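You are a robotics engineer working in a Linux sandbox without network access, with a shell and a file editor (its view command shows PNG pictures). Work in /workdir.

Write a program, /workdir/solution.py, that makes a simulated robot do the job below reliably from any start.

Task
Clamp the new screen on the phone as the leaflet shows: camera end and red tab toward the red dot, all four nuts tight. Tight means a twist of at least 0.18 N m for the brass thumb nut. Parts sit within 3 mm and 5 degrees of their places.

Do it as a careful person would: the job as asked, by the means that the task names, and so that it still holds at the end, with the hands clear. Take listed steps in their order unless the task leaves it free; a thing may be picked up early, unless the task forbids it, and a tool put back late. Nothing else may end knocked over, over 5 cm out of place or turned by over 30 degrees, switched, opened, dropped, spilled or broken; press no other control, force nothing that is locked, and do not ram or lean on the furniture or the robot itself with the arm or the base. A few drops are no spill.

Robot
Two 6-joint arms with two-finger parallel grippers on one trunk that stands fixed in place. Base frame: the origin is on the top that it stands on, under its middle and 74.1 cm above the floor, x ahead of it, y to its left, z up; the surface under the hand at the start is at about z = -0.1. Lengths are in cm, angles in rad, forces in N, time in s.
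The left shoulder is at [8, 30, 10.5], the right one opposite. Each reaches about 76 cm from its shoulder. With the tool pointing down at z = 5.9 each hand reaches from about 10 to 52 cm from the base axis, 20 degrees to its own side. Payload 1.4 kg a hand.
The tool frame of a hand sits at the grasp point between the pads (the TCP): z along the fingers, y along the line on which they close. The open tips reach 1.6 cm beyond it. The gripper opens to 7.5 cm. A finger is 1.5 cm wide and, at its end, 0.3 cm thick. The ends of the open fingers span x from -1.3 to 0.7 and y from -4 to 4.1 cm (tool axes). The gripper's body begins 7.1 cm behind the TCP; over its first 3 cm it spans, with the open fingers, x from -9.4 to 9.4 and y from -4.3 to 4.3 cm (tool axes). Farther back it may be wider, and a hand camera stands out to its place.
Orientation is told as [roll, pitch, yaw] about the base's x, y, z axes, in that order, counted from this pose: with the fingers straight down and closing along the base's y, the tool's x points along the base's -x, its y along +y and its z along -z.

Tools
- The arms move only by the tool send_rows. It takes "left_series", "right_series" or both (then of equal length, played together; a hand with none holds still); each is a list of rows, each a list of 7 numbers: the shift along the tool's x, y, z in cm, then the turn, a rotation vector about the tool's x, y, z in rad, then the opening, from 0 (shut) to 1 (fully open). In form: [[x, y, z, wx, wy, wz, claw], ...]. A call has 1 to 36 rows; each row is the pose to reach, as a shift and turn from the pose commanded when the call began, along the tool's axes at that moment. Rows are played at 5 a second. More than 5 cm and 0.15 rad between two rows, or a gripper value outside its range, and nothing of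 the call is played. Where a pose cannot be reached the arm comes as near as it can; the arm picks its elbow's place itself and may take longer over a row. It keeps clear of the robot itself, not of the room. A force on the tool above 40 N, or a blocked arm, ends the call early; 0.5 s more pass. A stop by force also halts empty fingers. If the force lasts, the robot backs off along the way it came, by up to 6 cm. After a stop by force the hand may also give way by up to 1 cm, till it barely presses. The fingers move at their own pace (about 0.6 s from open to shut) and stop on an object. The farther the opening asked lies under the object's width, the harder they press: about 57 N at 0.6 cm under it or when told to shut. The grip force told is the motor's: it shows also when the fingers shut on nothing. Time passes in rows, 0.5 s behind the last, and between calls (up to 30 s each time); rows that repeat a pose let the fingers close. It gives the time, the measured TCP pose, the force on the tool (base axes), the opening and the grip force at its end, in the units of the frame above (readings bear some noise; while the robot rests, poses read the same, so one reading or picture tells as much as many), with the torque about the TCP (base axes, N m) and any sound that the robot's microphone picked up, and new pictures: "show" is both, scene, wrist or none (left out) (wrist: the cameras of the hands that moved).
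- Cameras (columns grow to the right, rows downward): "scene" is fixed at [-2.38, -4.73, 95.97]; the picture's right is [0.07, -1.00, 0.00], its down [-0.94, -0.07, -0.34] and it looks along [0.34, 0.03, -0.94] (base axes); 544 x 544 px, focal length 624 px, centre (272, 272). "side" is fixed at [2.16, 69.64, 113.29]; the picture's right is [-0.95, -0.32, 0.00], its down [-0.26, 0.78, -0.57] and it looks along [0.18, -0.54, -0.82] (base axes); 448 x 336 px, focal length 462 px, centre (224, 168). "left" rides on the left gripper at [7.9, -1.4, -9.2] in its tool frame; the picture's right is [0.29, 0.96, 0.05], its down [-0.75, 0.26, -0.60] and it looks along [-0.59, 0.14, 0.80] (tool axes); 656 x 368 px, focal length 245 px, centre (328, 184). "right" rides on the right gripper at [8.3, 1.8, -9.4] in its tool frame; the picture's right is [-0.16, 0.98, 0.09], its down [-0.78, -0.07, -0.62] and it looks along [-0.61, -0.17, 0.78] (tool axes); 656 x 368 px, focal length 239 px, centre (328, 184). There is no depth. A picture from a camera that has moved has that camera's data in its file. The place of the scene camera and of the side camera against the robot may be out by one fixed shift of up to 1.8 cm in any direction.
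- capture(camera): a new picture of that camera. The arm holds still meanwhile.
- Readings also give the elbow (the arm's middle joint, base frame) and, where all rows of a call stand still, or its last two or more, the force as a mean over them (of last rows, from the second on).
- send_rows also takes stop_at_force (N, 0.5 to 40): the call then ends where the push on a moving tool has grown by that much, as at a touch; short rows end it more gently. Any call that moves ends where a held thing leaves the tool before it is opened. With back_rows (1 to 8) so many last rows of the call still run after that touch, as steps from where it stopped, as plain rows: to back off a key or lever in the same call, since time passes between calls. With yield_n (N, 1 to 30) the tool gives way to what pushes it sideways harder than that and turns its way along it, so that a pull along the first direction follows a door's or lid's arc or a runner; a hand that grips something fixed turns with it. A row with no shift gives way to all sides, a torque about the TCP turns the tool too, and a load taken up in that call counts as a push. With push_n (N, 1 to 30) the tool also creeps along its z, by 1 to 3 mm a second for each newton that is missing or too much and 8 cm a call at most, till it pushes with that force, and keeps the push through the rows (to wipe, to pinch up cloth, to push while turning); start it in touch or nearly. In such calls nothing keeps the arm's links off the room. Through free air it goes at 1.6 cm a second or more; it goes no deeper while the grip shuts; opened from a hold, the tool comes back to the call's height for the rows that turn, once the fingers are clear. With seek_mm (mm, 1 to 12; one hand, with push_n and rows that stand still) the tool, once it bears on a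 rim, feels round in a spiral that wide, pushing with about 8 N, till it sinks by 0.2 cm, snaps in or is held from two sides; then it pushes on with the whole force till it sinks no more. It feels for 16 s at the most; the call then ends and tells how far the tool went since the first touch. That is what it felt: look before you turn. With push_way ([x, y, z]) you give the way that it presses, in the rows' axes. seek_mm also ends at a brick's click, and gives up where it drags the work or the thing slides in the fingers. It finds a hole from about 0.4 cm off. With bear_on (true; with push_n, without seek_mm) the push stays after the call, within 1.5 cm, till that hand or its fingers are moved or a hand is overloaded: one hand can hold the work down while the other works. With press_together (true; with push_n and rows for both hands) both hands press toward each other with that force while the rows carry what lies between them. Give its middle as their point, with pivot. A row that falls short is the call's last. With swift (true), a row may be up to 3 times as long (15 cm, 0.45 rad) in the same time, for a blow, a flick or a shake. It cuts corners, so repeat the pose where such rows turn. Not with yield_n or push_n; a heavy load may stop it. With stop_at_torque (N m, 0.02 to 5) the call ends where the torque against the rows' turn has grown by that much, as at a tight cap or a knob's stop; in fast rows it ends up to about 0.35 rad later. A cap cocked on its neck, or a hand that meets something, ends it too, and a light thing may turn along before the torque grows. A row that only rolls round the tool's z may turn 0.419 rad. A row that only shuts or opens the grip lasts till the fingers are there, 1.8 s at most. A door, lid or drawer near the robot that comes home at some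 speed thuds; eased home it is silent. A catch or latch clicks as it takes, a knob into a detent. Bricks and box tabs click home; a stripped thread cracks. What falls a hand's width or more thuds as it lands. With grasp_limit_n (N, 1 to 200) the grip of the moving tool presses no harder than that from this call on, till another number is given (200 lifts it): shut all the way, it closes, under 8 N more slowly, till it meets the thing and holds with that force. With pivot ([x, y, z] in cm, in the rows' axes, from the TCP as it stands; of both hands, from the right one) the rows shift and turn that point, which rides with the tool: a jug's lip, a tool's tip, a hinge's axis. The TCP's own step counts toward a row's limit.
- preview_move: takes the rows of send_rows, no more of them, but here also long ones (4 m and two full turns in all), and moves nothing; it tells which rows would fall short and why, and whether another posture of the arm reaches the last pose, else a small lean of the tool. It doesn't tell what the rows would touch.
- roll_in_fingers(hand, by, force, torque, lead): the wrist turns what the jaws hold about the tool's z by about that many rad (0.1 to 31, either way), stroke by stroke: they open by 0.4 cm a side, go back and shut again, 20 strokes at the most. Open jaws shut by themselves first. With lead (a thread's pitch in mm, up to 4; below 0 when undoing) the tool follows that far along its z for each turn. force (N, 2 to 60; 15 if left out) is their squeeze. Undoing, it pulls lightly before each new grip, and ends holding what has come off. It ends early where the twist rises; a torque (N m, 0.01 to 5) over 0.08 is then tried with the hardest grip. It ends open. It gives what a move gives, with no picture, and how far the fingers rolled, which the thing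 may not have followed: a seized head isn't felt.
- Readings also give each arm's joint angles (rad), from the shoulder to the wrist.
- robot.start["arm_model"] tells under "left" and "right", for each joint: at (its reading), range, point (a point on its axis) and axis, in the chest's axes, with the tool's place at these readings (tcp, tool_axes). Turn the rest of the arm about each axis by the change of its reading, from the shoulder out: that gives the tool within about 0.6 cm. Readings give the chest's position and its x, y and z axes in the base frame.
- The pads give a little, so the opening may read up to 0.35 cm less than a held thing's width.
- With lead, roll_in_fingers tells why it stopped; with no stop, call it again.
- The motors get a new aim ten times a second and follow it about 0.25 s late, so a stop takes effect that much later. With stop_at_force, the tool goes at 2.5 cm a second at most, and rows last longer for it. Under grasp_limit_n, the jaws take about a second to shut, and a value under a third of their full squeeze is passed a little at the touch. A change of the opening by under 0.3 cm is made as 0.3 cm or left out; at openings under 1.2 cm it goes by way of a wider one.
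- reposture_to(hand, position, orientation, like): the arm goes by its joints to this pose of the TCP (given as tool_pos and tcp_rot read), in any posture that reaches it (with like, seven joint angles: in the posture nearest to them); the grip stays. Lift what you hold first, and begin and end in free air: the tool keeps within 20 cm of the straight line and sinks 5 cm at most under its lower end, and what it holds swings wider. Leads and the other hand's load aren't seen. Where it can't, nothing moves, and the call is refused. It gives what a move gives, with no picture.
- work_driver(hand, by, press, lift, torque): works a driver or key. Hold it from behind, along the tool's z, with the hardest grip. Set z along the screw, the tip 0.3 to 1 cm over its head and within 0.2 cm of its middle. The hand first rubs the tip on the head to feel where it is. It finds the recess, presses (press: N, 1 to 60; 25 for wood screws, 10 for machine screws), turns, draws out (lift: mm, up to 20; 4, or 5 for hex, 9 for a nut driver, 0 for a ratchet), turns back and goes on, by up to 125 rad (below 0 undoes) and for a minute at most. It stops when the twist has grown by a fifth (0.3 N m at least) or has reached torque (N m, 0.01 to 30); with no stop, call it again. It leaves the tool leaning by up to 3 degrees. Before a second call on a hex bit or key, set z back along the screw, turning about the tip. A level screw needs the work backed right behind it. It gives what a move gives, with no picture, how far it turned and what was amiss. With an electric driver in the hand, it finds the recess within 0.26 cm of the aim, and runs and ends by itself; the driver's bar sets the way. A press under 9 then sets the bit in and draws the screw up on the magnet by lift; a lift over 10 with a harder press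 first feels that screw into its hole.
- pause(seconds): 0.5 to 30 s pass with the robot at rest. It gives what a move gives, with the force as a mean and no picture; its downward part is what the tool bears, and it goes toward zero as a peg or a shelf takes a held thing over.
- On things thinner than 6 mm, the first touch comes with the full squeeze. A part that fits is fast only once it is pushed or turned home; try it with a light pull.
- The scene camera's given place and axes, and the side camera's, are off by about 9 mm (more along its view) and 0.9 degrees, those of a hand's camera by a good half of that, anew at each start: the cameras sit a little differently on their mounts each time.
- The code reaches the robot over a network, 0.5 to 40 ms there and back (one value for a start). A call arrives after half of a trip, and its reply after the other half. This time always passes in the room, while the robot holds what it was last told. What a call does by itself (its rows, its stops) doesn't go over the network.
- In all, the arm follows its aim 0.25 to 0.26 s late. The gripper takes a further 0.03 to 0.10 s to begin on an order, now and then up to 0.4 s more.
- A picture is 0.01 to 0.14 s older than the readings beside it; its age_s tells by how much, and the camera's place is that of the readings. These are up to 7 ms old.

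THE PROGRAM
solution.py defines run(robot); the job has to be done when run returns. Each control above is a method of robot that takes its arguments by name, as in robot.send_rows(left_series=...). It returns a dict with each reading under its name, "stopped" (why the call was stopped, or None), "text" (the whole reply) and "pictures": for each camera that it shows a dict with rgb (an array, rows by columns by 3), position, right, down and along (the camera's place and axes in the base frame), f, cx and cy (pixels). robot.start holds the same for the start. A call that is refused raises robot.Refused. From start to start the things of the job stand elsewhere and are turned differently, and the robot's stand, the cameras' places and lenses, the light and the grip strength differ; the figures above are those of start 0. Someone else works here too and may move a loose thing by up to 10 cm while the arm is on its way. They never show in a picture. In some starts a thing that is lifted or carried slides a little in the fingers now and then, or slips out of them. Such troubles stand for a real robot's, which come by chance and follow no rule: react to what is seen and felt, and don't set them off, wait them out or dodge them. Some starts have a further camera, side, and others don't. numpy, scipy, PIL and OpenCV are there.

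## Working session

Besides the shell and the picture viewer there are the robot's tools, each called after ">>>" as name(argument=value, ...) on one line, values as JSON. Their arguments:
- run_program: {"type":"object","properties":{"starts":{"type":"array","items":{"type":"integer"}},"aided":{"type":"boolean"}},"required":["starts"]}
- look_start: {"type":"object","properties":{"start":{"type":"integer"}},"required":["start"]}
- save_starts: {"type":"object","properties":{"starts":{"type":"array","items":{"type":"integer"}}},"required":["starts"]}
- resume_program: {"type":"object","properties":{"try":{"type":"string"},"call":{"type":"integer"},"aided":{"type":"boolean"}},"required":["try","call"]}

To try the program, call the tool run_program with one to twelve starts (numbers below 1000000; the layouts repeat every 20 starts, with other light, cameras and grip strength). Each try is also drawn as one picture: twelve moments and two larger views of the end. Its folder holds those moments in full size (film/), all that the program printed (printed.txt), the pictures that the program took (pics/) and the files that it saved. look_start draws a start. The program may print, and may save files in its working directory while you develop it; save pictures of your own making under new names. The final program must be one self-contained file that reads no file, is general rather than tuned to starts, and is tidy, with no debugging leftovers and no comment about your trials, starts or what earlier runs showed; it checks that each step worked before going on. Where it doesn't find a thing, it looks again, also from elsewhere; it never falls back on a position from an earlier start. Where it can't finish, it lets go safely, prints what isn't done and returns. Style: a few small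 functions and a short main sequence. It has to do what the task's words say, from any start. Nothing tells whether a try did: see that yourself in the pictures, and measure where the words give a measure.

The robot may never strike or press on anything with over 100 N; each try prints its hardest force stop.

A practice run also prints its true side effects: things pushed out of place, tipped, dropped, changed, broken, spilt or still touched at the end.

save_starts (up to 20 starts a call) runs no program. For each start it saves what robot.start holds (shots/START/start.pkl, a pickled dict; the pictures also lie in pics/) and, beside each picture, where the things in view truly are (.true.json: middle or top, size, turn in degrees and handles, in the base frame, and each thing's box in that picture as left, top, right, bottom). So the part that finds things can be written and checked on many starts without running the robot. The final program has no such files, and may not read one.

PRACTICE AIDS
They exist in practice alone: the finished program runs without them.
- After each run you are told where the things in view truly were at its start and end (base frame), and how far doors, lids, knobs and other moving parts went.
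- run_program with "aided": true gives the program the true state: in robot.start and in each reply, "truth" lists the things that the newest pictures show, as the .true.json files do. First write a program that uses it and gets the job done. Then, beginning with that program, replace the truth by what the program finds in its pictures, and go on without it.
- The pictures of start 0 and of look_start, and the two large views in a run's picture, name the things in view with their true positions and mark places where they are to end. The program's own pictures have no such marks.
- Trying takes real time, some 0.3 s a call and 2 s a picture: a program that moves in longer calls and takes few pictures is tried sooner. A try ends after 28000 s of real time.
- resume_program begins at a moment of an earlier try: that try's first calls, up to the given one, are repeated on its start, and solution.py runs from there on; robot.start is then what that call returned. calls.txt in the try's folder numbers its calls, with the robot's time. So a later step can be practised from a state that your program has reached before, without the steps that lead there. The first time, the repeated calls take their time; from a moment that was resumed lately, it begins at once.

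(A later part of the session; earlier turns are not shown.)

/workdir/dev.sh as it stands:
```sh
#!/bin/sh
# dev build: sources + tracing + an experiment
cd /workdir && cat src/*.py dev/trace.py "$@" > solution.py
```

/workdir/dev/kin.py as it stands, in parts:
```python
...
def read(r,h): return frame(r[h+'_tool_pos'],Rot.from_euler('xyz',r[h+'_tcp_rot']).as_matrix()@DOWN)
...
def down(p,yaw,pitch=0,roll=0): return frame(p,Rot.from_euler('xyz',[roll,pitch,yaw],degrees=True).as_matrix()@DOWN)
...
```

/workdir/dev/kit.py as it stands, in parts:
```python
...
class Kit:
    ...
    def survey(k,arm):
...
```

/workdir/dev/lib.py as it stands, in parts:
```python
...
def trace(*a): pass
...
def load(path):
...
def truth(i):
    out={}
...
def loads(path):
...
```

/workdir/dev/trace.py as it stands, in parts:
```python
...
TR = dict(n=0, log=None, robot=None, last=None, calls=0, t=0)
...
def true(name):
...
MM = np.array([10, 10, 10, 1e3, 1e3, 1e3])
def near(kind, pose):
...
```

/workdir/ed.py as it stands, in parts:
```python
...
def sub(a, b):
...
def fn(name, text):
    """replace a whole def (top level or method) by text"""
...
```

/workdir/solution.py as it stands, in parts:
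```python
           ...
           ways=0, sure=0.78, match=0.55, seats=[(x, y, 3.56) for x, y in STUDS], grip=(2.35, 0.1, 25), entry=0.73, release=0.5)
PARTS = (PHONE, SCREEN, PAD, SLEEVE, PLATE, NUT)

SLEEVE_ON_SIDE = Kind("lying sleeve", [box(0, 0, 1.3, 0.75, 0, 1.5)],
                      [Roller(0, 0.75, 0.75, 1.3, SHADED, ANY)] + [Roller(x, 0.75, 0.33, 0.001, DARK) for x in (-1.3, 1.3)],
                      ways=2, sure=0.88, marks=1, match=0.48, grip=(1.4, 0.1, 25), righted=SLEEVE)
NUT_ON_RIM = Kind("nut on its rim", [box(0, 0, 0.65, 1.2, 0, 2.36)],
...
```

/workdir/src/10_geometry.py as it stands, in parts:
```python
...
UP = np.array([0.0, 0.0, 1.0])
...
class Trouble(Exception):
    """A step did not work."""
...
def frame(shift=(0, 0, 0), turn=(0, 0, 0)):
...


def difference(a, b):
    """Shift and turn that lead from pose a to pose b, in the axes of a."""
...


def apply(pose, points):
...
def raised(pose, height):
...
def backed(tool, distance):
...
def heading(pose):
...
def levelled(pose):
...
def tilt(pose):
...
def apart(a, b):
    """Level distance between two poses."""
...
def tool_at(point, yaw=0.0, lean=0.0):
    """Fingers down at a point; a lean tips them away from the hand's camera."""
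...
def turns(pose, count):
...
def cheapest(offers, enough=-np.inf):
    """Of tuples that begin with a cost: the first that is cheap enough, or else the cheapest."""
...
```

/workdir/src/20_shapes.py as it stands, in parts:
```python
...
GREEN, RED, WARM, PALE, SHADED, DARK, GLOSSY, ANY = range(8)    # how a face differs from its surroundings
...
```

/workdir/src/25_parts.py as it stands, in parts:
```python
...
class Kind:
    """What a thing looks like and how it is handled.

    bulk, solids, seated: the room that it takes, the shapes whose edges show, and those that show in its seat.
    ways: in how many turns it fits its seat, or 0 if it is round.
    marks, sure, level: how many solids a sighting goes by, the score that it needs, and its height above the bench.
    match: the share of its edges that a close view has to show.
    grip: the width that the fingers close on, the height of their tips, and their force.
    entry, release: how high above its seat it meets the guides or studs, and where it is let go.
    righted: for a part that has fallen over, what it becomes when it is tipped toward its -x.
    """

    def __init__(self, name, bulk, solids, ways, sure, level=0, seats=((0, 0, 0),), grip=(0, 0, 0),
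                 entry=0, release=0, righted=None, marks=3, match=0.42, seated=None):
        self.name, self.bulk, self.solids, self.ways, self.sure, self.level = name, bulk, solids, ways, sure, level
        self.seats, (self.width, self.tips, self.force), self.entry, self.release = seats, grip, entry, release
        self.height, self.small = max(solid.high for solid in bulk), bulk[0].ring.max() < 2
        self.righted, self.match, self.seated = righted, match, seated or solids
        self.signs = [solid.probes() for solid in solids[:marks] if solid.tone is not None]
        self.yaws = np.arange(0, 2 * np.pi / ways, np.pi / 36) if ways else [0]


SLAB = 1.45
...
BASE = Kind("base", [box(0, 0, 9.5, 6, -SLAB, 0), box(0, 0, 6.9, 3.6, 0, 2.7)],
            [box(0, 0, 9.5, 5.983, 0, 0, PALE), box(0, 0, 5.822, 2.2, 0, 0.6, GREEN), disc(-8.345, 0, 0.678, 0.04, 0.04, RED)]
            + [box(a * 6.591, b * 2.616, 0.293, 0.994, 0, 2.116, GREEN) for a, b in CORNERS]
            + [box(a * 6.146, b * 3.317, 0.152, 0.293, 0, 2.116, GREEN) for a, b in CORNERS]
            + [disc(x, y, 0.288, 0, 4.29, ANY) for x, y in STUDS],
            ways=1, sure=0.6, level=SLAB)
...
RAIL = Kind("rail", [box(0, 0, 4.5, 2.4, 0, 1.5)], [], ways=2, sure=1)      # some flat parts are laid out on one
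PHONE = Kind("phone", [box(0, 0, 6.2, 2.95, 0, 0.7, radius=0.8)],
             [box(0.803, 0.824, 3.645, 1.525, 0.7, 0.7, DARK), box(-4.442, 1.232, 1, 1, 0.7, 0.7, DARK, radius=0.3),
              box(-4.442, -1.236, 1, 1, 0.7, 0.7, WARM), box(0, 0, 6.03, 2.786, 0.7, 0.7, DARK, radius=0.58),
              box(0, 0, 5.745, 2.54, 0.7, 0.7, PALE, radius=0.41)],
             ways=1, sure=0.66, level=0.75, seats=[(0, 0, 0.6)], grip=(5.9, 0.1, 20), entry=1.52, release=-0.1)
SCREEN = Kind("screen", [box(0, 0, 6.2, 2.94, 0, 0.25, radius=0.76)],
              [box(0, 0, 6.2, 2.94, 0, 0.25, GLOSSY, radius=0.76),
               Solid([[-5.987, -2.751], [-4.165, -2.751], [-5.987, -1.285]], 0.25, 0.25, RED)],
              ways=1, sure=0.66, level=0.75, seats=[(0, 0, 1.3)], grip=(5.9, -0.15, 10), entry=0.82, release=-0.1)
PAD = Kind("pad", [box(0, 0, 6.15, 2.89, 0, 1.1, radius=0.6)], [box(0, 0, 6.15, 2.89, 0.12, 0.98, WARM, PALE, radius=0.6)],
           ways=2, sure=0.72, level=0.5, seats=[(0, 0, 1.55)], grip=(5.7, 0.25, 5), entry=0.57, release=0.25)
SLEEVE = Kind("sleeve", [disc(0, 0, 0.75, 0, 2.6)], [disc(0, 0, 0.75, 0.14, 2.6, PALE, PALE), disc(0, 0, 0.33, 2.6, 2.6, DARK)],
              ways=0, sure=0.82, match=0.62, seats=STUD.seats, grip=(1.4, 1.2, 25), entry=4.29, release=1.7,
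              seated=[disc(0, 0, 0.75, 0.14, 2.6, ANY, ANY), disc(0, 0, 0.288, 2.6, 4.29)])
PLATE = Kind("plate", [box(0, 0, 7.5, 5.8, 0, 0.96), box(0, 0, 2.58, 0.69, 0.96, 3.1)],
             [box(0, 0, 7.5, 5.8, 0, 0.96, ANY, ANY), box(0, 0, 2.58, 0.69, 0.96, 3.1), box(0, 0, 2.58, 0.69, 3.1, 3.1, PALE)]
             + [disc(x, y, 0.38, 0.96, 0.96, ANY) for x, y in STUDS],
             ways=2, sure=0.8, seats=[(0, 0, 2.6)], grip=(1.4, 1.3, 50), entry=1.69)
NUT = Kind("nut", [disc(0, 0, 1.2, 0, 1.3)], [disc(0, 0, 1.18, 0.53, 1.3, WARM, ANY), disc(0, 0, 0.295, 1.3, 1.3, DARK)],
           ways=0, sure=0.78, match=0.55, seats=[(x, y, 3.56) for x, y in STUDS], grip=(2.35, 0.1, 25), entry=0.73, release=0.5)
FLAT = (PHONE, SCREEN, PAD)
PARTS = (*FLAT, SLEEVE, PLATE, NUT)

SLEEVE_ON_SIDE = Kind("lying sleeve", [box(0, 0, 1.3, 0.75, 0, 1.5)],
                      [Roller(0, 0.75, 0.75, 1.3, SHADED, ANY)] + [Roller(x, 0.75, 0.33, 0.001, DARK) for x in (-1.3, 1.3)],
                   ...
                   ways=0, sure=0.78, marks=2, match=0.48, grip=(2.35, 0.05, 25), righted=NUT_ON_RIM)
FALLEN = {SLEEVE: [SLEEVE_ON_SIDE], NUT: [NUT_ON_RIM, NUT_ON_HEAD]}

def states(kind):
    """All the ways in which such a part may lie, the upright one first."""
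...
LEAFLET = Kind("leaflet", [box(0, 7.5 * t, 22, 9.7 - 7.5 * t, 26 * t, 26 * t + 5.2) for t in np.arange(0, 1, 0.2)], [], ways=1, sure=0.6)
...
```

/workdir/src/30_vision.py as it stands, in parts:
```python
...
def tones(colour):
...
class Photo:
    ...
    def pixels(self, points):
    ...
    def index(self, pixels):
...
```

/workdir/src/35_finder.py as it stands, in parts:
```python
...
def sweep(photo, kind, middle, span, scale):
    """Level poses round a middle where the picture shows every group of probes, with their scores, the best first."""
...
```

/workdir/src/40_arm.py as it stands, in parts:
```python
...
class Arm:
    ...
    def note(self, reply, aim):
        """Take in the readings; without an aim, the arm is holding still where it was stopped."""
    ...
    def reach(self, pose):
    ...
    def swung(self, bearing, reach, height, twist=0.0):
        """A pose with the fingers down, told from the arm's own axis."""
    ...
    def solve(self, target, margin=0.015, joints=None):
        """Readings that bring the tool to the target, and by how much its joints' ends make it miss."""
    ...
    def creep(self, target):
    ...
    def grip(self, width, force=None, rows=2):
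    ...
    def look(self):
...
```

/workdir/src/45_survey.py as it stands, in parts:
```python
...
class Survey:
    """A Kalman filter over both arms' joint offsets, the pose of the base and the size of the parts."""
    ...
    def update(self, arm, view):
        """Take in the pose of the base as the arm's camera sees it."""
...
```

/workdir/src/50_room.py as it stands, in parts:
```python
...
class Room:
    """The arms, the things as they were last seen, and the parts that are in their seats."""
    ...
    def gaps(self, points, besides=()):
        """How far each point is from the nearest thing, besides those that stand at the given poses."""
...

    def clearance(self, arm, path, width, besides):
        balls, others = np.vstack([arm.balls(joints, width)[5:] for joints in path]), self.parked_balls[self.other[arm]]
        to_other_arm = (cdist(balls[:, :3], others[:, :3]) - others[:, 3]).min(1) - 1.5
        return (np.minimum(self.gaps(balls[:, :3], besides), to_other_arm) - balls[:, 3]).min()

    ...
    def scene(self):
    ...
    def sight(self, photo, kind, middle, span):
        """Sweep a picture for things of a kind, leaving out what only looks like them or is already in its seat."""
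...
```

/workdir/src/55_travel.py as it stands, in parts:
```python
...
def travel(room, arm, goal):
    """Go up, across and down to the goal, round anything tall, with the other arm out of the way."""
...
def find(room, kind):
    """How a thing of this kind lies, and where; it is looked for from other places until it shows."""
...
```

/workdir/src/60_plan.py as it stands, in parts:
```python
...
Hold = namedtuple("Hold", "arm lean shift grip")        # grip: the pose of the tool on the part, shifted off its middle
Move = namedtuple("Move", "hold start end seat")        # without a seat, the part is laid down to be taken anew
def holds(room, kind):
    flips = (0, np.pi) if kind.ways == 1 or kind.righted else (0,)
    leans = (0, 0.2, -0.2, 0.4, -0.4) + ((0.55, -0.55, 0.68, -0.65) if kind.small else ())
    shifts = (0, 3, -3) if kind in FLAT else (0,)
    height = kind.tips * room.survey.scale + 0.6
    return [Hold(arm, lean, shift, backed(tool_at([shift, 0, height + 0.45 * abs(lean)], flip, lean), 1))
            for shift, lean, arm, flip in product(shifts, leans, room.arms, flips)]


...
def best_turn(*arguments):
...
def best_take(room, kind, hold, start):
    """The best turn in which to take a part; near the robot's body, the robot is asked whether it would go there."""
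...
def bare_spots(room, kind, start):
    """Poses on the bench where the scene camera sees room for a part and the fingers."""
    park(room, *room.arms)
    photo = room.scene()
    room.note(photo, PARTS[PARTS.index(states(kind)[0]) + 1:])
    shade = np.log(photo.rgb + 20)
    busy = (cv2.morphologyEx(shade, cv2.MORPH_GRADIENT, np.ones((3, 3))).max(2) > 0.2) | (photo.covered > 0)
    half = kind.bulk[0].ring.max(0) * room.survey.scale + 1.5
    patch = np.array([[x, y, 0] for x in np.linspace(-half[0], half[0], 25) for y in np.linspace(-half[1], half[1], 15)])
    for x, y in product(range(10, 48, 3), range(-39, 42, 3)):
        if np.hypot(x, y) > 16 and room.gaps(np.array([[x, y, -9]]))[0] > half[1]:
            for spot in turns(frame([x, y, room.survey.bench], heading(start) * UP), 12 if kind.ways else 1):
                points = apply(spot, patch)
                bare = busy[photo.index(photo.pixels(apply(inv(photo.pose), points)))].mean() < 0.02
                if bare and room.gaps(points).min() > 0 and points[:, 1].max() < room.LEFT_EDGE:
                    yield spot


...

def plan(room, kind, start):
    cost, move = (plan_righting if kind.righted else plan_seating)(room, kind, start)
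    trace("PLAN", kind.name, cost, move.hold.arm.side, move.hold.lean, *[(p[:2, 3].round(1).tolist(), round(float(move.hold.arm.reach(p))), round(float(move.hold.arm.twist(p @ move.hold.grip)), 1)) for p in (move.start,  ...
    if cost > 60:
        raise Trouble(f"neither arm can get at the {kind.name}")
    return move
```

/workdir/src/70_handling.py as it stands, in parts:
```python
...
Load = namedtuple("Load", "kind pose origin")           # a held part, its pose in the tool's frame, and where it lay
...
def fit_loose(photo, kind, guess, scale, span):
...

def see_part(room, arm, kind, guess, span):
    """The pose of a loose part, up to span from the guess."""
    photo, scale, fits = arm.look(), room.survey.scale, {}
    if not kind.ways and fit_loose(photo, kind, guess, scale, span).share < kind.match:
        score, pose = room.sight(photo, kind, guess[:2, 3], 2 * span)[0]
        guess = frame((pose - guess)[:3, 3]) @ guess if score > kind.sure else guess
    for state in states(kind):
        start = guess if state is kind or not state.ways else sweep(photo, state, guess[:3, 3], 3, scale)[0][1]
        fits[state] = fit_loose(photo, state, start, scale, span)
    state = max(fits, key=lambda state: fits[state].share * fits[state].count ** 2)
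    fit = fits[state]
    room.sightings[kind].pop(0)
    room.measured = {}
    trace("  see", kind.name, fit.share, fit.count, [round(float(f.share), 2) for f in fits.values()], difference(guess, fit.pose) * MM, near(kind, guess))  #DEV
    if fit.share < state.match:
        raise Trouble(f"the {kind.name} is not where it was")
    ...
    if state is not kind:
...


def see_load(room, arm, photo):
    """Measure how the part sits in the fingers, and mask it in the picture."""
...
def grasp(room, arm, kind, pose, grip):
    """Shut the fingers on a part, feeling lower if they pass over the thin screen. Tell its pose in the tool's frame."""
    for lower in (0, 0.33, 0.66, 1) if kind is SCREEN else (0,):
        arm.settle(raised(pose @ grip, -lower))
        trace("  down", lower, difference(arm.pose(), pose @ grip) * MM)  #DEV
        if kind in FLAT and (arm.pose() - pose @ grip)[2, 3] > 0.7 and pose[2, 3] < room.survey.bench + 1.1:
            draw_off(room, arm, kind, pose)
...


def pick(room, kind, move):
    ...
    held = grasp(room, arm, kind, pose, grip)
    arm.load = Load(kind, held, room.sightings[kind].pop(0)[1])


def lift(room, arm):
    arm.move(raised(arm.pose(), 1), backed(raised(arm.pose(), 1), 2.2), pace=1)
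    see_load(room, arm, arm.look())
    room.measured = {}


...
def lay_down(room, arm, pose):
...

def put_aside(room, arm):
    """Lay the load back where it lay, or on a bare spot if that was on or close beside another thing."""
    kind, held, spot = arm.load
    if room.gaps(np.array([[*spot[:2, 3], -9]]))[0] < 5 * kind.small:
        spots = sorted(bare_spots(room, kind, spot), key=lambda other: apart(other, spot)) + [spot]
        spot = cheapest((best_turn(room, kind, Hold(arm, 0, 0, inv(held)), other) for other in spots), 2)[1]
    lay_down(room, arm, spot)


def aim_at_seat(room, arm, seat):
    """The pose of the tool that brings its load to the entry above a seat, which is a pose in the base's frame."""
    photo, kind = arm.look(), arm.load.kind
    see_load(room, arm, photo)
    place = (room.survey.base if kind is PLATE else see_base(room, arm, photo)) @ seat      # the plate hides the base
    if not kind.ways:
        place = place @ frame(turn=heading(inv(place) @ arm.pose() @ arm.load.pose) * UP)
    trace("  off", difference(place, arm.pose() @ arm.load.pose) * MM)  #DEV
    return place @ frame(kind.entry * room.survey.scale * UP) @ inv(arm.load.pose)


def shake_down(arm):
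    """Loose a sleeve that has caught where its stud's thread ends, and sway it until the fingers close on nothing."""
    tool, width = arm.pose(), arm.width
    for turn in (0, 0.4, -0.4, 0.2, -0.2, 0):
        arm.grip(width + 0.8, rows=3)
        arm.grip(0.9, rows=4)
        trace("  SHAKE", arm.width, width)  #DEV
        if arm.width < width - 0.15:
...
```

```bash
cd /workdir && cp -r src old/src_042b && PYTHONPATH=. python3 - <<'EOF'
from ed import *
sub('''FLAT = (PHONE, SCREEN, PAD)
PARTS = (*FLAT, SLEEVE, PLATE, NUT)

''','''PARTS = (PHONE, SCREEN, PAD, SLEEVE, PLATE, NUT)

SCREEN_ON_FACE = Kind("upturned screen", SCREEN.bulk, SCREEN.solids[:1],
                      ways=2, sure=0.85, level=0.3, match=0.6, grip=(5.9, -0.15, 10), righted=SCREEN)
''')
sub("FALLEN = {SLEEVE:","FALLEN = {SCREEN: [SCREEN_ON_FACE], SLEEVE:")
sub("    righted: for a part that has fallen over, what it becomes when it is tipped toward its -x.",
    "    righted: for a part that has fallen over, what it becomes when it is tipped toward its -x or, if flat, turned over.")
sub("        self.righted, self.match, self.seated = righted, match, seated or solids",
    "        self.righted, self.match, self.seated, self.flat = righted, match, seated or solids, self.width > 5")
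sub("(0, 3, -3) if kind in FLAT else","(0, 3, -3) if kind.flat else")
sub("if kind in FLAT and (arm.pose()","if kind.flat and (arm.pose()")
sub("for lower in (0, 0.33, 0.66, 1) if kind is SCREEN else (0,):","for lower in (0, 0.33, 0.66, 1) if kind in states(SCREEN) else (0,):")
sub('''def plan(room, kind, start):
    cost, move = (plan_righting if kind.righted else plan_seating)(room, kind, start)
''','''def plan_taking(room, kind, start):
    """The best move that only takes a part, to be handed over."""
    cost, turned, hold = cheapest((*best_take(room, kind, hold, start), hold) for hold in holds(room, kind))
    return cost, Move(hold, turned, turned, None)


def plan(room, kind, start):
    cost, move = (plan_seating if kind in PARTS else plan_taking if kind.flat else plan_righting)(room, kind, start)
''')
fn('see_part','''
def face_of_screen(photo, kind, pose, scale):
    """Kind and pose of a screen, by the two corners where its tab may be; glare or a hidden corner tells nothing."""
    tab = (SCREEN.solids[1].marks * [0.97, 0.95, 1] + SCREEN.height * UP) * scale
    at = photo.index(photo.pixels(np.array([apply(inv(photo.pose) @ turned, tab) for turned in turns(pose, 2)])))
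    red, dark = np.array([photo.tones[RED][at] > 1.2, photo.rgb[at][..., 0] < 100]) & (photo.covered[at] == 0)
    if red.any():
        return SCREEN, turns(pose, 2)[red.sum(1).argmax()]
    return SCREEN_ON_FACE if dark[0].all() else kind, pose


def see_part(room, arm, kind, guess, span):
    """The pose of a loose part, up to span from the guess."""
    photo, scale, fits = arm.look(), room.survey.scale, {}
    if not kind.ways and fit_loose(photo, kind, guess, scale, span).share < kind.match:
        score, pose = room.sight(photo, kind, guess[:2, 3], 2 * span)[0]
        guess = frame((pose - guess)[:3, 3]) @ guess if score > kind.sure else guess
    for state in states(kind) if kind.small else [kind]:
        start = guess if state is kind or not state.ways else sweep(photo, state, guess[:3, 3], 3, scale)[0][1]
        fits[state] = fit_loose(photo, state, start, scale, span)
    state = max(fits, key=lambda state: fits[state].share * fits[state].count ** 2)
    pose = levelled(fits[state].pose) if kind.small else fits[state].pose
    room.sightings[kind].pop(0)
    room.measured = {}
    trace("  see", kind.name, fits[state].share, fits[state].count, [round(float(f.share), 2) for f in fits.values()], difference(guess, fits[state].pose) * MM, near(kind, guess))  #DEV
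    if fits[state].share < state.match:
        raise Trouble(f"the {kind.name} is not where it was")
    if kind in states(SCREEN):
        state, pose = face_of_screen(photo, kind, pose, scale)
    room.measured[state] = pose
    room.sightings[state].insert(0, (1, pose))
    if state is not kind or kind is SCREEN and abs(heading(inv(guess) @ pose)) > 2:
        raise Trouble(f"the {states(kind)[0].name} lies another way round")
    return pose
''')
sub('''    arm.load = Load(kind, held, room.sightings[kind].pop(0)[1])
''','''    arm.load, room.measured = Load(kind, held, room.sightings[kind].pop(0)[1]), {}
    if kind.flat and pose[2, 3] > room.survey.bench + 1 and tilt(pose) < 0.06 and room.room_round(pose) > 0:
        room.sightings[RAIL].append((1, raised(levelled(pose), -RAIL.height)))
''')
sub('''    see_load(room, arm, arm.look())
    room.measured = {}
''','''    see_load(room, arm, arm.look())
''')
sub('''    def clearance(self''','''    def space_round(self, pose):
        """How far the nearest thing is, seen from above."""
        return self.gaps(np.array([[*pose[:2, 3], -9]]))[0]

    def clearance(self''')
sub("room.room_round(pose)","room.space_round(pose)")
sub("room.gaps(np.array([[x, y, -9]]))[0] > half[1]","room.space_round(frame([x, y, 0])) > half[1]")
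fn('put_aside','''
def put_aside(room, arm):
    """Lay the load back where it lay, or on a bare spot if that was on or close beside another thing, or is out of reach."""
    kind, held, spot = arm.load
    if room.space_round(spot) < 5 * kind.small or kind is SCREEN_ON_FACE:
        spots = sorted(bare_spots(room, kind, spot), key=lambda other: apart(other, spot)) + [spot]
        spot = cheapest((best_turn(room, kind, Hold(arm, 0, 0, inv(held)), other) for other in spots), 2)[1]
    lay_down(room, arm, spot)


def turn_over(room, giver):
    """Pass a flat part to the other hand, which takes it from its other face and lays it down."""
    taker, (kind, held, origin) = room.other[giver], giver.load
    travel(room, giver, tool_at([28, 0, 22], -np.sign(giver.points[0, 1]) * np.pi / 2, 1.45))
    pose = max(turns(giver.pose() @ held @ frame(kind.height * UP, [np.pi, 0, 0]), 2), key=lambda pose: pose[2, 0])
    grip, taker.claw = backed(tool_at([-3 * (abs(inv(held)[0, 3]) < 1.5), 0, 0.35], 0, -0.2), 1), 1
    taker.move(taker.swung(0, 30, 22), backed(pose @ grip, 5))
    for distance in (4, 2):
        taker.creep(backed(pose @ grip, distance))
        pose = fit_loose(taker.look(), kind, pose, room.survey.scale, distance / 3).pose
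        trace("  OVER", pose[:3, 3], taker.joints, giver.joints, true("screen"))  #DEV
    giver.load, taker.load = None, Load(kind, grasp(room, taker, kind, pose, grip), origin)
    giver.grip(7.5, rows=3)
    giver.move(backed(giver.pose(), 5), giver.swung(0, 30, 22), giver.berth)
    put_aside(room, taker)
    room.sightings[kind] = []
''')
sub('''        lift(room, arm)
        lay_down(room, arm, move.end)
''','''        lift(room, arm)
        turn_over(room, arm) if kind is SCREEN_ON_FACE else lay_down(room, arm, move.end)
''')
EOF
cat > /tmp/a.py <<'EOF'
exec(open('/workdir/dev/lib.py').read())
def trace_photo(*a): pass
class Rob:
    def preview_move(s,**k): return dict(text="")
    def capture(s,camera): return s.start
from multiprocessing import Pool
def one(i):
    rob=Rob();rob.start=start(i);T=truth(i);room=Room(rob);sc=T['base'][0]['size'][0]/19
    ph=room.scene();room.note(ph,[LEAFLET,BASE]);B=raised(T['base'][0]['pose'],SLAB*sc)
    room.scene_error=frame((B-room.sightings[BASE][0][1])[:3,3]);room.survey=Survey(room.arms,B,sc);room.sightings[BASE]=[(1,B)]
    room.sightings[LEAFLET]=[(1,room.scene_error@room.sightings[LEAFLET][0][1])]
    f=room.sight(room.scene(),SCREEN_ON_FACE,(35,0),48)
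    out=[]
    for g in room.arms:
        t=room.other[g]
        tool=tool_at([28,0,22],-np.sign(g.points[0,1])*np.pi/2,1.45)
        j,m=g.solve(tool)
        path=g.path([backed(tool,5),g.swung(0,30,22),g.berth],3,j)
        out.append((round(m,2),round(room.clearance(g,path,7.5,[]),1)))
        if i==0:
            print(np.array(path).round(2))
            for lean in (1.0,1.3,1.6,1.9): print(lean,g.solve(tool_at([28,0,20],-np.sign(g.points[0,1])*np.pi/2,lean)))
    nm=lambda p:min(((apart(p,t['pose']),k) for k in T for t in T[k]))
    return i,out,[(round(float(s),2),nm(p)[1] if nm(p)[0]<4 else p[:2,3].round().tolist()) for s,p in f[:4]]
with Pool(8) as P:
    for r in P.map(one,range(20)): print(*r)
for n in ('0170','0171','0174','0178'):
    ph=loads(f'/workdir/runs/042_start86/dbg/{n}_s');print([(round(float(s),2),p[:2,3].round().tolist()) for s,p in sweep(ph,SCREEN_ON_FACE,np.array([35,0,-0.3]),48,1.0)[:4]])
EOF
python3 /tmp/a.py 2>&1 | sed 's/np.float64//g'
```

```text
[[ 0.57 -0.3   2.34 -0.25  0.58 -0.19]
 [ 0.48 -0.35  2.35 -0.16  0.5  -0.23]
 [ 0.39 -0.4   2.35 -0.08  0.41 -0.28]
 [ 0.35 -0.44  2.32  0.08  0.47 -0.28]
 [ 0.31 -0.47  2.28  0.22  0.54 -0.27]
 [ 0.27 -0.48  2.23  0.36  0.6  -0.27]
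 [ 0.23 -0.47  2.18  0.49  0.67 -0.26]
 [ 0.2  -0.46  2.11  0.61  0.75 -0.24]
 [ 0.17 -0.43  2.05  0.72  0.83 -0.23]
 [ 0.14 -0.4   1.98  0.82  0.91 -0.21]
 [ 0.12 -0.35  1.9   0.92  0.99 -0.19]
 [ 0.1  -0.3   1.83  1.01  1.07 -0.17]
 [ 0.08 -0.24  1.75  1.09  1.16 -0.14]
 [ 0.06 -0.18  1.66  1.17  1.24 -0.11]
 [ 0.05 -0.11  1.57  1.25  1.33 -0.09]
 [ 0.03 -0.03  1.48  1.33  1.41 -0.06]
 [ 0.02  0.05  1.39  1.41  1.49 -0.03]
 [ 0.    0.14  1.29  1.5   1.57  0.  ]
 [-0.07  0.08  1.39  1.47  1.58  0.03]
 [-0.16  0.04  1.49  1.45  1.58  0.04]
 [-0.25  0.    1.57  1.42  1.58  0.05]
 [-0.35 -0.02  1.64  1.4   1.58  0.05]
 [-0.46 -0.04  1.69  1.38  1.58  0.04]
 [-0.57 -0.04  1.74  1.36  1.57  0.03]
 [-0.68 -0.02  1.77  1.34  1.57  0.02]
 [-0.79  0.    1.79  1.32  1.57  0.01]
 [-0.9   0.04  1.8   1.3   1.57  0.  ]]
1.0 (array([ 0.696, -0.143,  1.903,  0.597,  0.869, -0.574]), (1.5881931389204127e-05))
1.3 (array([ 0.603, -0.262,  2.235,  0.053,  0.654, -0.37 ]), (9.165055878729996e-07))
1.6 (array([ 0.542, -0.207,  2.553, -0.831,  0.543,  0.049]), (4.380618818435783e-05))
1.9 (array([ 0.54 , -0.013,  2.684, -1.496,  0.613,  0.337]), (0.5567209464587204))
[[ 0.57 -0.3   2.34 -0.25  0.58 -0.19]
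 [ 0.48 -0.35  2.35 -0.16  0.5  -0.23]
 [ 0.39 -0.4   2.35 -0.08  0.41 -0.28]
 [ 0.35 -0.44  2.32  0.08  0.47 -0.28]
 [ 0.31 -0.46  2.28  0.22  0.54 -0.27]
 [ 0.27 -0.48  2.23  0.36  0.6  -0.27]
 [ 0.23 -0.47  2.18  0.49  0.67 -0.26]
 [ 0.2  -0.46  2.11  0.61  0.75 -0.24]
 [ 0.17 -0.43  2.05  0.72  0.83 -0.23]
 [ 0.14 -0.4   1.98  0.82  0.91 -0.21]
 [ 0.12 -0.35  1.9   0.92  0.99 -0.19]
 [ 0.1  -0.3   1.82  1.    1.07 -0.17]
 [ 0.08 -0.24  1.74  1.09  1.16 -0.14]
 [ 0.06 -0.18  1.66  1.17  1.24 -0.11]
 [ 0.05 -0.11  1.57  1.25  1.33 -0.09]
 [ 0.03 -0.03  1.48  1.33  1.41 -0.06]
 [ 0.02  0.05  1.39  1.41  1.49 -0.03]
 [ 0.    0.14  1.29  1.5   1.57 -0.  ]
 [-0.03  0.11  1.4   1.46  1.57  0.01]
 [-0.07  0.09  1.5   1.42  1.57  0.01]
 [-0.11  0.08  1.59  1.38  1.57  0.01]
 [-0.15  0.08  1.68  1.34  1.57  0.01]
 [-0.2   0.08  1.76  1.3   1.57 -0.  ]]
1.0 (array([ 0.696, -0.142,  1.902,  0.597,  0.869, -0.574]), (1.7523149318889245e-05))
1.3 (array([ 0.603, -0.261,  2.234,  0.053,  0.654, -0.37 ]), (2.071119014465241e-06))
1.6 (array([ 0.542, -0.207,  2.552, -0.831,  0.543,  0.048]), (6.300511300626968e-05))
1.9 (array([ 0.54 , -0.012,  2.683, -1.496,  0.613,  0.337]), (0.5562068134416295))
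0 [((0.0), (3.4)), ((0.0), (5.9))] [(0.93, 'screen'), (0.73, 'screen'), (0.73, 'plate'), (0.62, 'screen')]
1 [((0.0), (3.4)), ((0.0), (5.9))] [(0.66, [27.0, 33.0]), (0.64, 'screen'), (0.62, [8.0, 25.0]), (0.66, 'plate')]
2 [((0.0), (3.4)), ((0.0), (5.9))] [(0.89, 'screen'), (0.76, [35.0, -43.0]), (0.74, [44.0, 2.0]), (0.66, 'phone')]
3 [((0.0), (3.4)), ((0.0), (5.9))] [(0.97, 'screen'), (0.7, [46.0, -2.0]), (0.68, 'screen'), (0.59, 'phone')]
4 [((0.0), (3.4)), ((0.0), (5.9))] [(0.81, [-12.0, 9.0]), (0.67, 'plate'), (0.67, [40.0, 2.0]), (0.65, 'plate')]
5 [((0.0), (3.4)), ((0.0), (5.9))] [(0.83, 'screen'), (0.65, [42.0, 11.0]), (0.66, 'plate'), (0.66, 'plate')]
6 [((0.0), (3.4)), ((0.0), (5.9))] [(0.81, 'screen'), (0.67, [7.0, -26.0]), (0.61, 'screen'), (0.59, [43.0, -3.0])]
7 [((0.0), (3.4)), ((0.0), (5.9))] [(0.75, 'screen'), (0.71, 'phone'), (0.72, [45.0, -2.0]), (0.67, 'plate')]
8 [((0.0), (3.4)), ((0.0), (5.9))] [(1.0, 'screen'), (0.68, [44.0, -2.0]), (0.66, [43.0, 7.0]), (0.62, 'phone')]
9 [((0.0), (3.4)), ((0.0), (5.9))] [(0.72, 'phone'), (0.62, [7.0, 24.0]), (0.65, [24.0, 27.0]), (0.64, [42.0, 13.0])]
10 [((0.0), (3.4)), ((0.0), (5.9))] [(0.76, 'screen'), (0.67, [38.0, -17.0]), (0.65, [7.0, -26.0]), (0.69, [5.0, -34.0])]
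11 [((0.0), (3.4)), ((0.0), (5.9))] [(0.83, 'screen'), (0.71, [44.0, -11.0]), (0.67, 'screen'), (0.68, [45.0, -1.0])]
12 [((0.0), (3.4)), ((0.0), (5.9))] [(0.96, 'screen'), (0.69, [43.0, -0.0]), (0.63, [43.0, 9.0]), (0.62, 'screen')]
13 [((0.0), (3.4)), ((0.0), (5.9))] [(0.64, [38.0, 5.0]), (0.63, [37.0, 14.0]), (0.6, 'screen'), (0.62, 'plate')]
14 [((0.0), (3.4)), ((0.0), (5.9))] [(0.9, 'screen'), (0.7, [42.0, 3.0]), (0.65, 'phone'), (0.68, 'plate')]
15 [((0.0), (3.4)), ((0.0), (5.9))] [(0.67, [38.0, -7.0]), (0.67, 'plate'), (0.65, 'plate'), (0.65, 'plate')]
16 [((0.0), (3.4)), ((0.0), (5.9))] [(0.79, 'screen'), (0.68, 'phone'), (0.68, [42.0, 5.0]), (0.66, [42.0, 15.0])]
17 [((0.0), (3.4)), ((0.0), (5.9))] [(0.96, 'screen'), (0.73, 'plate'), (0.62, [5.0, -34.0]), (0.68, [37.0, 3.0])]
18 [((0.0), (3.4)), ((0.0), (5.9))] [(0.71, [48.0, 7.0]), (0.66, [48.0, 17.0]), (0.64, 'screen'), (0.67, [30.0, 23.0])]
19 [((0.0), (3.4)), ((0.0), (5.9))] [(0.72, 'phone'), (0.66, [36.0, 4.0]), (0.67, 'plate'), (0.68, [38.0, 13.0])]
[(0.84, [19.0, 10.0]), (0.57, [-4.0, -0.0]), (0.55, [62.0, 11.0]), (0.61, [3.0, 32.0])]
[(0.83, [19.0, 10.0]), (0.56, [62.0, 11.0]), (0.58, [54.0, -8.0]), (0.59, [3.0, 31.0])]
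[(0.84, [19.0, 10.0]), (0.62, [-4.0, 2.0]), (0.56, [62.0, 11.0]), (0.61, [3.0, 32.0])]
[(0.86, [19.0, 10.0]), (0.55, [62.0, 11.0]), (0.6, [-4.0, 2.0]), (0.58, [54.0, -8.0])]
```

```bash
cd /workdir && PYTHONPATH=. python3 - <<'EOF'
from ed import *
sub("ways=2, sure=0.85, level=0.3","ways=2, sure=0.78, level=0.3")
sub('''def turn_over(room, giver):''','''def turn_over(room, hold):''')
sub('''    taker, (kind, held, origin) = room.other[giver], giver.load
    travel(room, giver, tool_at([28, 0, 22], -np.sign(giver.points[0, 1]) * np.pi / 2, 1.45))
''','''    giver, taker, (kind, held, origin) = hold.arm, room.other[hold.arm], hold.arm.load
    travel(room, giver, tool_at([28, 0, 22], -np.sign(giver.points[0, 1]) * np.pi / 2, 1.45 + hold.lean / 2))
''')
sub("[-3 * (abs(inv(held)[0, 3]) < 1.5), 0, 0.35]","[0 if hold.shift else -3, 0, 0.35]")
sub("turn_over(room, arm) if","turn_over(room, move.hold) if")
EOF
cat > dev/flip.py <<'EOF'
TR.update(skip=True, cap=800)
_bring = bring
def bring(room, kind):
    if kind is not SCREEN: return True
    if not TR.get('flipped'):
        kind, pose = find(room, kind)
        move = plan_taking(room, kind, pose)[1]
        pick(room, kind, move); arm = move.hold.arm; lift(room, arm)
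        arm.load = arm.load._replace(kind=SCREEN_ON_FACE)
        TR['flipped'] = 1
        turn_over(room, move.hold)
        return False
    return _bring(room, kind)
EOF
./dev.sh dev/flip.py
```

```text
(no output)
```

>>> run_program(starts=[86,93,95,99], aided=true)

```text
start 86: the program ran to its end; ended at 558 s after 536 calls; force stops 0; side effects: none; picture: runs/043_start86/film.png
truly, at the start (base frame, cm): press base middle [28.2, 2.4, 2.4], turned -107.0 degrees; screenless phone middle [51.3, 25.6, -0.3], turned -101.0 degrees; red-tabbed screen middle [33.4, 30.3, 1.0], turned 171.0 degrees; orange press pad middle [32.2, 21.3, 1.4], turned 179.0 degrees; press plate middle [44.2, 2.1, 1.1], turned -103.0 degrees; white stop sleeve middle [10.3, -13.0, 0.7], turned 29.0 degrees; white stop sleeve middle [55.3, -25.1, 0.7], turned -69.0 degrees; white stop sleeve middle [23.9, -18.7, 0.7], turned -136.0 degrees; white stop sleeve middle [26.0, -11.7, 0.7], turned -13.0 degrees; brass thumb nut middle [21.1, -16.1, 0.1], turned 178.0 degrees; brass thumb nut middle [11.9, 8.1, 0.1], turned 130.0 degrees; brass thumb nut middle [15.2, -0.6, 0.1], turned 72.0 degrees; brass thumb nut middle [27.5, -23.1, 0.1], turned -47.0 degrees; green button middle [47.2, 39.6, -0.2], turned -80.0 degrees; charge gauge middle [39.3, 44.7, 0.7], turned -103.0 degrees; corner guard middle [29.1, 40.0, 0.4], turned -108.0 degrees
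truly, at the end (base frame, cm): press base middle [28.2, 2.4, 2.4], turned -107.0 degrees; screenless phone middle [51.3, 25.6, -0.3], turned -101.0 degrees; red-tabbed screen middle [28.2, 2.4, 1.6], turned -107.0 degrees; orange press pad middle [32.2, 21.3, 1.4], turned 179.0 degrees; press plate middle [44.2, 2.1, 1.1], turned -103.0 degrees; white stop sleeve middle [10.3, -13.0, 0.7], turned 29.0 degrees; white stop sleeve middle [55.3, -25.1, 0.7], turned -69.0 degrees; white stop sleeve middle [23.9, -18.7, 0.7], turned -136.0 degrees; white stop sleeve middle [26.0, -11.7, 0.7], turned -13.0 degrees; brass thumb nut middle [21.1, -16.1, 0.1], turned 178.0 degrees; brass thumb nut middle [11.9, 8.1, 0.1], turned 130.0 degrees; brass thumb nut middle [15.2, -0.6, 0.1], turned 72.0 degrees; brass thumb nut middle [27.5, -23.1, 0.1], turned -47.0 degrees; corner guard middle [28.2, 54.5, 0.4], turned -108.0 degrees; corner guard middle [29.1, 40.0, 0.4], turned -108.0 degrees; charge gauge middle [39.3, 44.7, 0.7], turned -103.0 degrees
Trying again, as the screen does not lie in its seat.
Trying again, as the screen does not lie in its seat.
Trying again, as the screen does not lie in its seat.
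Trying again, as the screen does not lie in its seat.
Trying again, as the screen does not lie in its seat.
Trying again, as the screen does not lie in its seat.
Trying again, as the right arm was stopped (stopped in row 5 (right hand): the held thing left the tool; the commanded pose is now the measured one).
Trying again, as the screen does not lie in its seat.
Giving up, as the screen does not lie in its seat. Not done: placing the screen, placing the pad, placing the sleeves, placing the plate, placing the nuts.

start 93: the program ran to its end; ended at 728 s after 582 calls; force stops 0; side effects: none; picture: runs/043_start93/film.png
truly, at the start (base frame, cm): press base middle [19.8, -4.0, 2.0], turned -174.0 degrees; screenless phone middle [19.0, 22.7, 1.1], turned -162.0 degrees; red-tabbed screen middle [20.9, 31.5, 0.9], turned -173.0 degrees; orange press pad middle [31.1, 26.5, -0.3], turned -91.0 degrees; press plate middle [37.2, 9.6, 0.8], turned -87.0 degrees; white stop sleeve middle [33.8, -22.6, 0.5], turned 49.0 degrees; white stop sleeve middle [40.2, -16.7, 0.5], turned 117.0 degrees; white stop sleeve middle [20.5, -26.1, 0.5], turned -65.0 degrees; white stop sleeve middle [40.0, -10.9, 0.5], turned -45.0 degrees; brass thumb nut middle [11.5, -19.3, -0.1], turned 36.0 degrees; brass thumb nut middle [24.1, -20.3, -0.1], turned -178.0 degrees; brass thumb nut middle [32.9, -12.3, -0.1], turned -55.0 degrees; brass thumb nut middle [16.6, -25.5, -0.1], turned 170.0 degrees; green button middle [32.4, 52.8, -0.3], turned -32.0 degrees; screen press leaflet middle [54.8, 5.4, 11.8], turned -86.0 degrees; corner guard middle [14.6, 46.3, 0.2], turned -125.0 degrees
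truly, at the end (base frame, cm): press base middle [19.8, -4.0, 2.0], turned -174.0 degrees; screenless phone middle [19.0, 22.9, 1.1], turned -164.0 degrees; red-tabbed screen middle [19.8, -4.0, 1.3], turned -174.0 degrees; orange press pad middle [31.1, 26.5, -0.3], turned -91.0 degrees; press plate middle [38.5, 9.5, 0.8], turned -88.0 degrees; white stop sleeve middle [33.8, -22.6, 0.5], turned 49.0 degrees; white stop sleeve middle [40.2, -16.7, 0.5], turned 117.0 degrees; white stop sleeve middle [20.5, -26.1, 0.5], turned -65.0 degrees; white stop sleeve middle [40.0, -10.9, 0.5], turned -45.0 degrees; brass thumb nut middle [11.5, -19.3, -0.1], turned 36.0 degrees; brass thumb nut middle [24.1, -20.3, -0.1], turned -178.0 degrees; brass thumb nut middle [32.9, -12.3, -0.1], turned -55.0 degrees; brass thumb nut middle [16.6, -25.5, -0.1], turned 170.0 degrees; charge gauge middle [20.7, 46.9, 0.7], turned -87.0 degrees; corner guard middle [8.8, 46.5, 0.2], turned -37.0 degrees
Trying again, as the upturned screen is not where it was.
Trying again, as the upturned screen is not where it was.
Trying again, as the screen is not where it was.
Trying again, as the screen does not lie in its seat.
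Trying again, as the screen is not held well.
Trying again, as the screen does not lie in its seat.
Trying again, as the screen does not lie in its seat.
Trying again, as the screen does not lie in its seat.
Giving up, as the screen does not lie in its seat. Not done: placing the screen, placing the pad, placing the sleeves, placing the plate, placing the nuts.

start 95: the program ran to its end; ended at 558 s after 385 calls; force stops 1, the hardest at 40 N; side effects: none; picture: runs/043_start95/film.png
truly, at the start (base frame, cm): press base middle [19.7, -0.9, 2.1], turned 92.0 degrees; screenless phone middle [21.6, 19.1, 1.2], turned 179.0 degrees; red-tabbed screen middle [19.7, 30.5, 1.0], turned -158.0 degrees; orange press pad middle [36.6, 28.1, -0.2], turned -58.0 degrees; press plate middle [37.1, -2.3, 0.8], turned 97.0 degrees; white stop sleeve middle [6.5, -13.7, 0.6], turned -44.0 degrees; white stop sleeve middle [30.5, 17.9, 0.6], turned 149.0 degrees; white stop sleeve middle [10.0, -10.5, 0.6], turned 127.0 degrees; white stop sleeve middle [12.5, -22.3, 0.6], turned 136.0 degrees; brass thumb nut middle [4.4, 7.7, -0.1], turned 160.0 degrees; brass thumb nut middle [27.5, -16.7, -0.1], turned 84.0 degrees; brass thumb nut middle [40.6, -14.4, -0.1], turned 46.0 degrees; brass thumb nut middle [30.2, -26.9, -0.1], turned -37.0 degrees; green button middle [32.5, 47.9, -0.2], turned -117.0 degrees; screen press leaflet middle [56.3, 7.1, 12.3], turned -83.0 degrees; charge gauge middle [19.4, 45.4, 0.7], turned -83.0 degrees
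truly, at the end (base frame, cm): press base middle [19.7, -0.9, 2.1], turned 92.0 degrees; screenless phone middle [21.6, 19.1, 1.2], turned 179.0 degrees; red-tabbed screen middle [19.7, -0.9, 1.3], turned 93.0 degrees; orange press pad middle [36.6, 28.1, -0.2], turned -58.0 degrees; press plate middle [37.1, -2.3, 0.8], turned 97.0 degrees; white stop sleeve middle [6.5, -13.7, 0.6], turned -44.0 degrees; white stop sleeve middle [30.5, 17.9, 0.6], turned 149.0 degrees; white stop sleeve middle [10.0, -10.5, 0.6], turned 127.0 degrees; white stop sleeve middle [12.5, -22.3, 0.6], turned 136.0 degrees; brass thumb nut middle [4.4, 7.7, -0.1], turned 160.0 degrees; brass thumb nut middle [27.5, -16.7, -0.1], turned 84.0 degrees; brass thumb nut middle [40.6, -14.4, -0.1], turned 46.0 degrees; brass thumb nut middle [30.2, -26.9, -0.1], turned -37.0 degrees; red fuse middle [18.8, 50.8, 0.7], turned -83.0 degrees; charge gauge middle [19.4, 45.4, 0.7], turned -83.0 degrees; torch block middle [25.6, 51.8, 0.2], turned -177.0 degrees
Trying again, as the screen does not lie in its seat.
Trying again, as the screen does not lie in its seat.
Trying again, as the screen does not lie in its seat.
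Trying again, as the screen does not lie in its seat.
Trying again, as the screen does not lie in its seat.
Trying again, as the screen does not lie in its seat.
Trying again, as the right arm was stopped (stopped in row 20 (right hand): the force on the tool passed its limit at 40 N (the readings are from after the stop); the commanded pose is now the measured one).
Trying again, as the right arm was stopped (stopped in row 4 (right hand): the held thing left the tool; the commanded pose is now the measured one).
Trying again, as the screen needs another grip.
Giving up, as the screen does not lie in its seat. Not done: placing the screen, placing the pad, placing the sleeves, placing the plate, placing the nuts.

start 99: the program ran to its end; ended at 256 s after 172 calls; force stops 0; side effects: none; picture: runs/043_start99/film.png
truly, at the start (base frame, cm): press base middle [22.6, 9.9, 2.6], turned -92.0 degrees; screenless phone middle [21.0, 25.5, 1.5], turned -178.0 degrees; red-tabbed screen middle [22.2, 34.7, 1.3], turned 167.0 degrees; orange press pad middle [37.6, 26.8, 0.2], turned -65.0 degrees; press plate middle [36.9, 8.7, 1.3], turned -98.0 degrees; white stop sleeve middle [23.1, -9.3, 1.0], turned 68.0 degrees; white stop sleeve middle [12.3, -9.4, 1.0], turned 97.0 degrees; white stop sleeve middle [10.1, 6.2, 1.0], turned -10.0 degrees; white stop sleeve middle [7.3, -7.2, 1.0], turned -166.0 degrees; brass thumb nut middle [29.5, -4.2, 0.3], turned -138.0 degrees; brass thumb nut middle [13.8, -5.2, 0.3], turned 97.0 degrees; brass thumb nut middle [20.8, -3.8, 0.3], turned -164.0 degrees; brass thumb nut middle [34.5, -7.0, 0.3], turned 161.0 degrees; green button middle [34.4, 45.0, 0.2], turned -77.0 degrees; torch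 block middle [37.3, 53.1, 0.4], turned -165.0 degrees; screen press leaflet middle [54.8, 6.8, 12.2], turned -93.0 degrees
truly, at the end (base frame, cm): press base middle [22.6, 9.9, 2.6], turned -92.0 degrees; screenless phone middle [21.0, 25.5, 1.5], turned -178.0 degrees; red-tabbed screen middle [22.5, 10.2, 2.6], turned -92.0 degrees; orange press pad middle [37.6, 26.8, 0.2], turned -65.0 degrees; press plate middle [36.9, 8.7, 1.3], turned -98.0 degrees; white stop sleeve middle [23.1, -9.3, 1.0], turned 68.0 degrees; white stop sleeve middle [12.3, -9.4, 1.0], turned 97.0 degrees; white stop sleeve middle [10.1, 6.2, 1.0], turned -10.0 degrees; white stop sleeve middle [7.3, -7.2, 1.0], turned -166.0 degrees; brass thumb nut middle [29.5, -4.2, 0.3], turned -138.0 degrees; brass thumb nut middle [13.8, -5.2, 0.3], turned 97.0 degrees; brass thumb nut middle [20.8, -3.8, 0.3], turned -164.0 degrees; brass thumb nut middle [34.5, -7.0, 0.3], turned 161.0 degrees; corner guard middle [12.4, 50.7, 0.7], turned -110.0 degrees; green button middle [34.4, 45.0, 0.2], turned -77.0 degrees; charging board middle [25.7, 62.1, 1.5], turned -93.0 degrees
Trying again, as the screen does not lie in its seat.
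The screen is clamped; the nuts are tight at N m.
```

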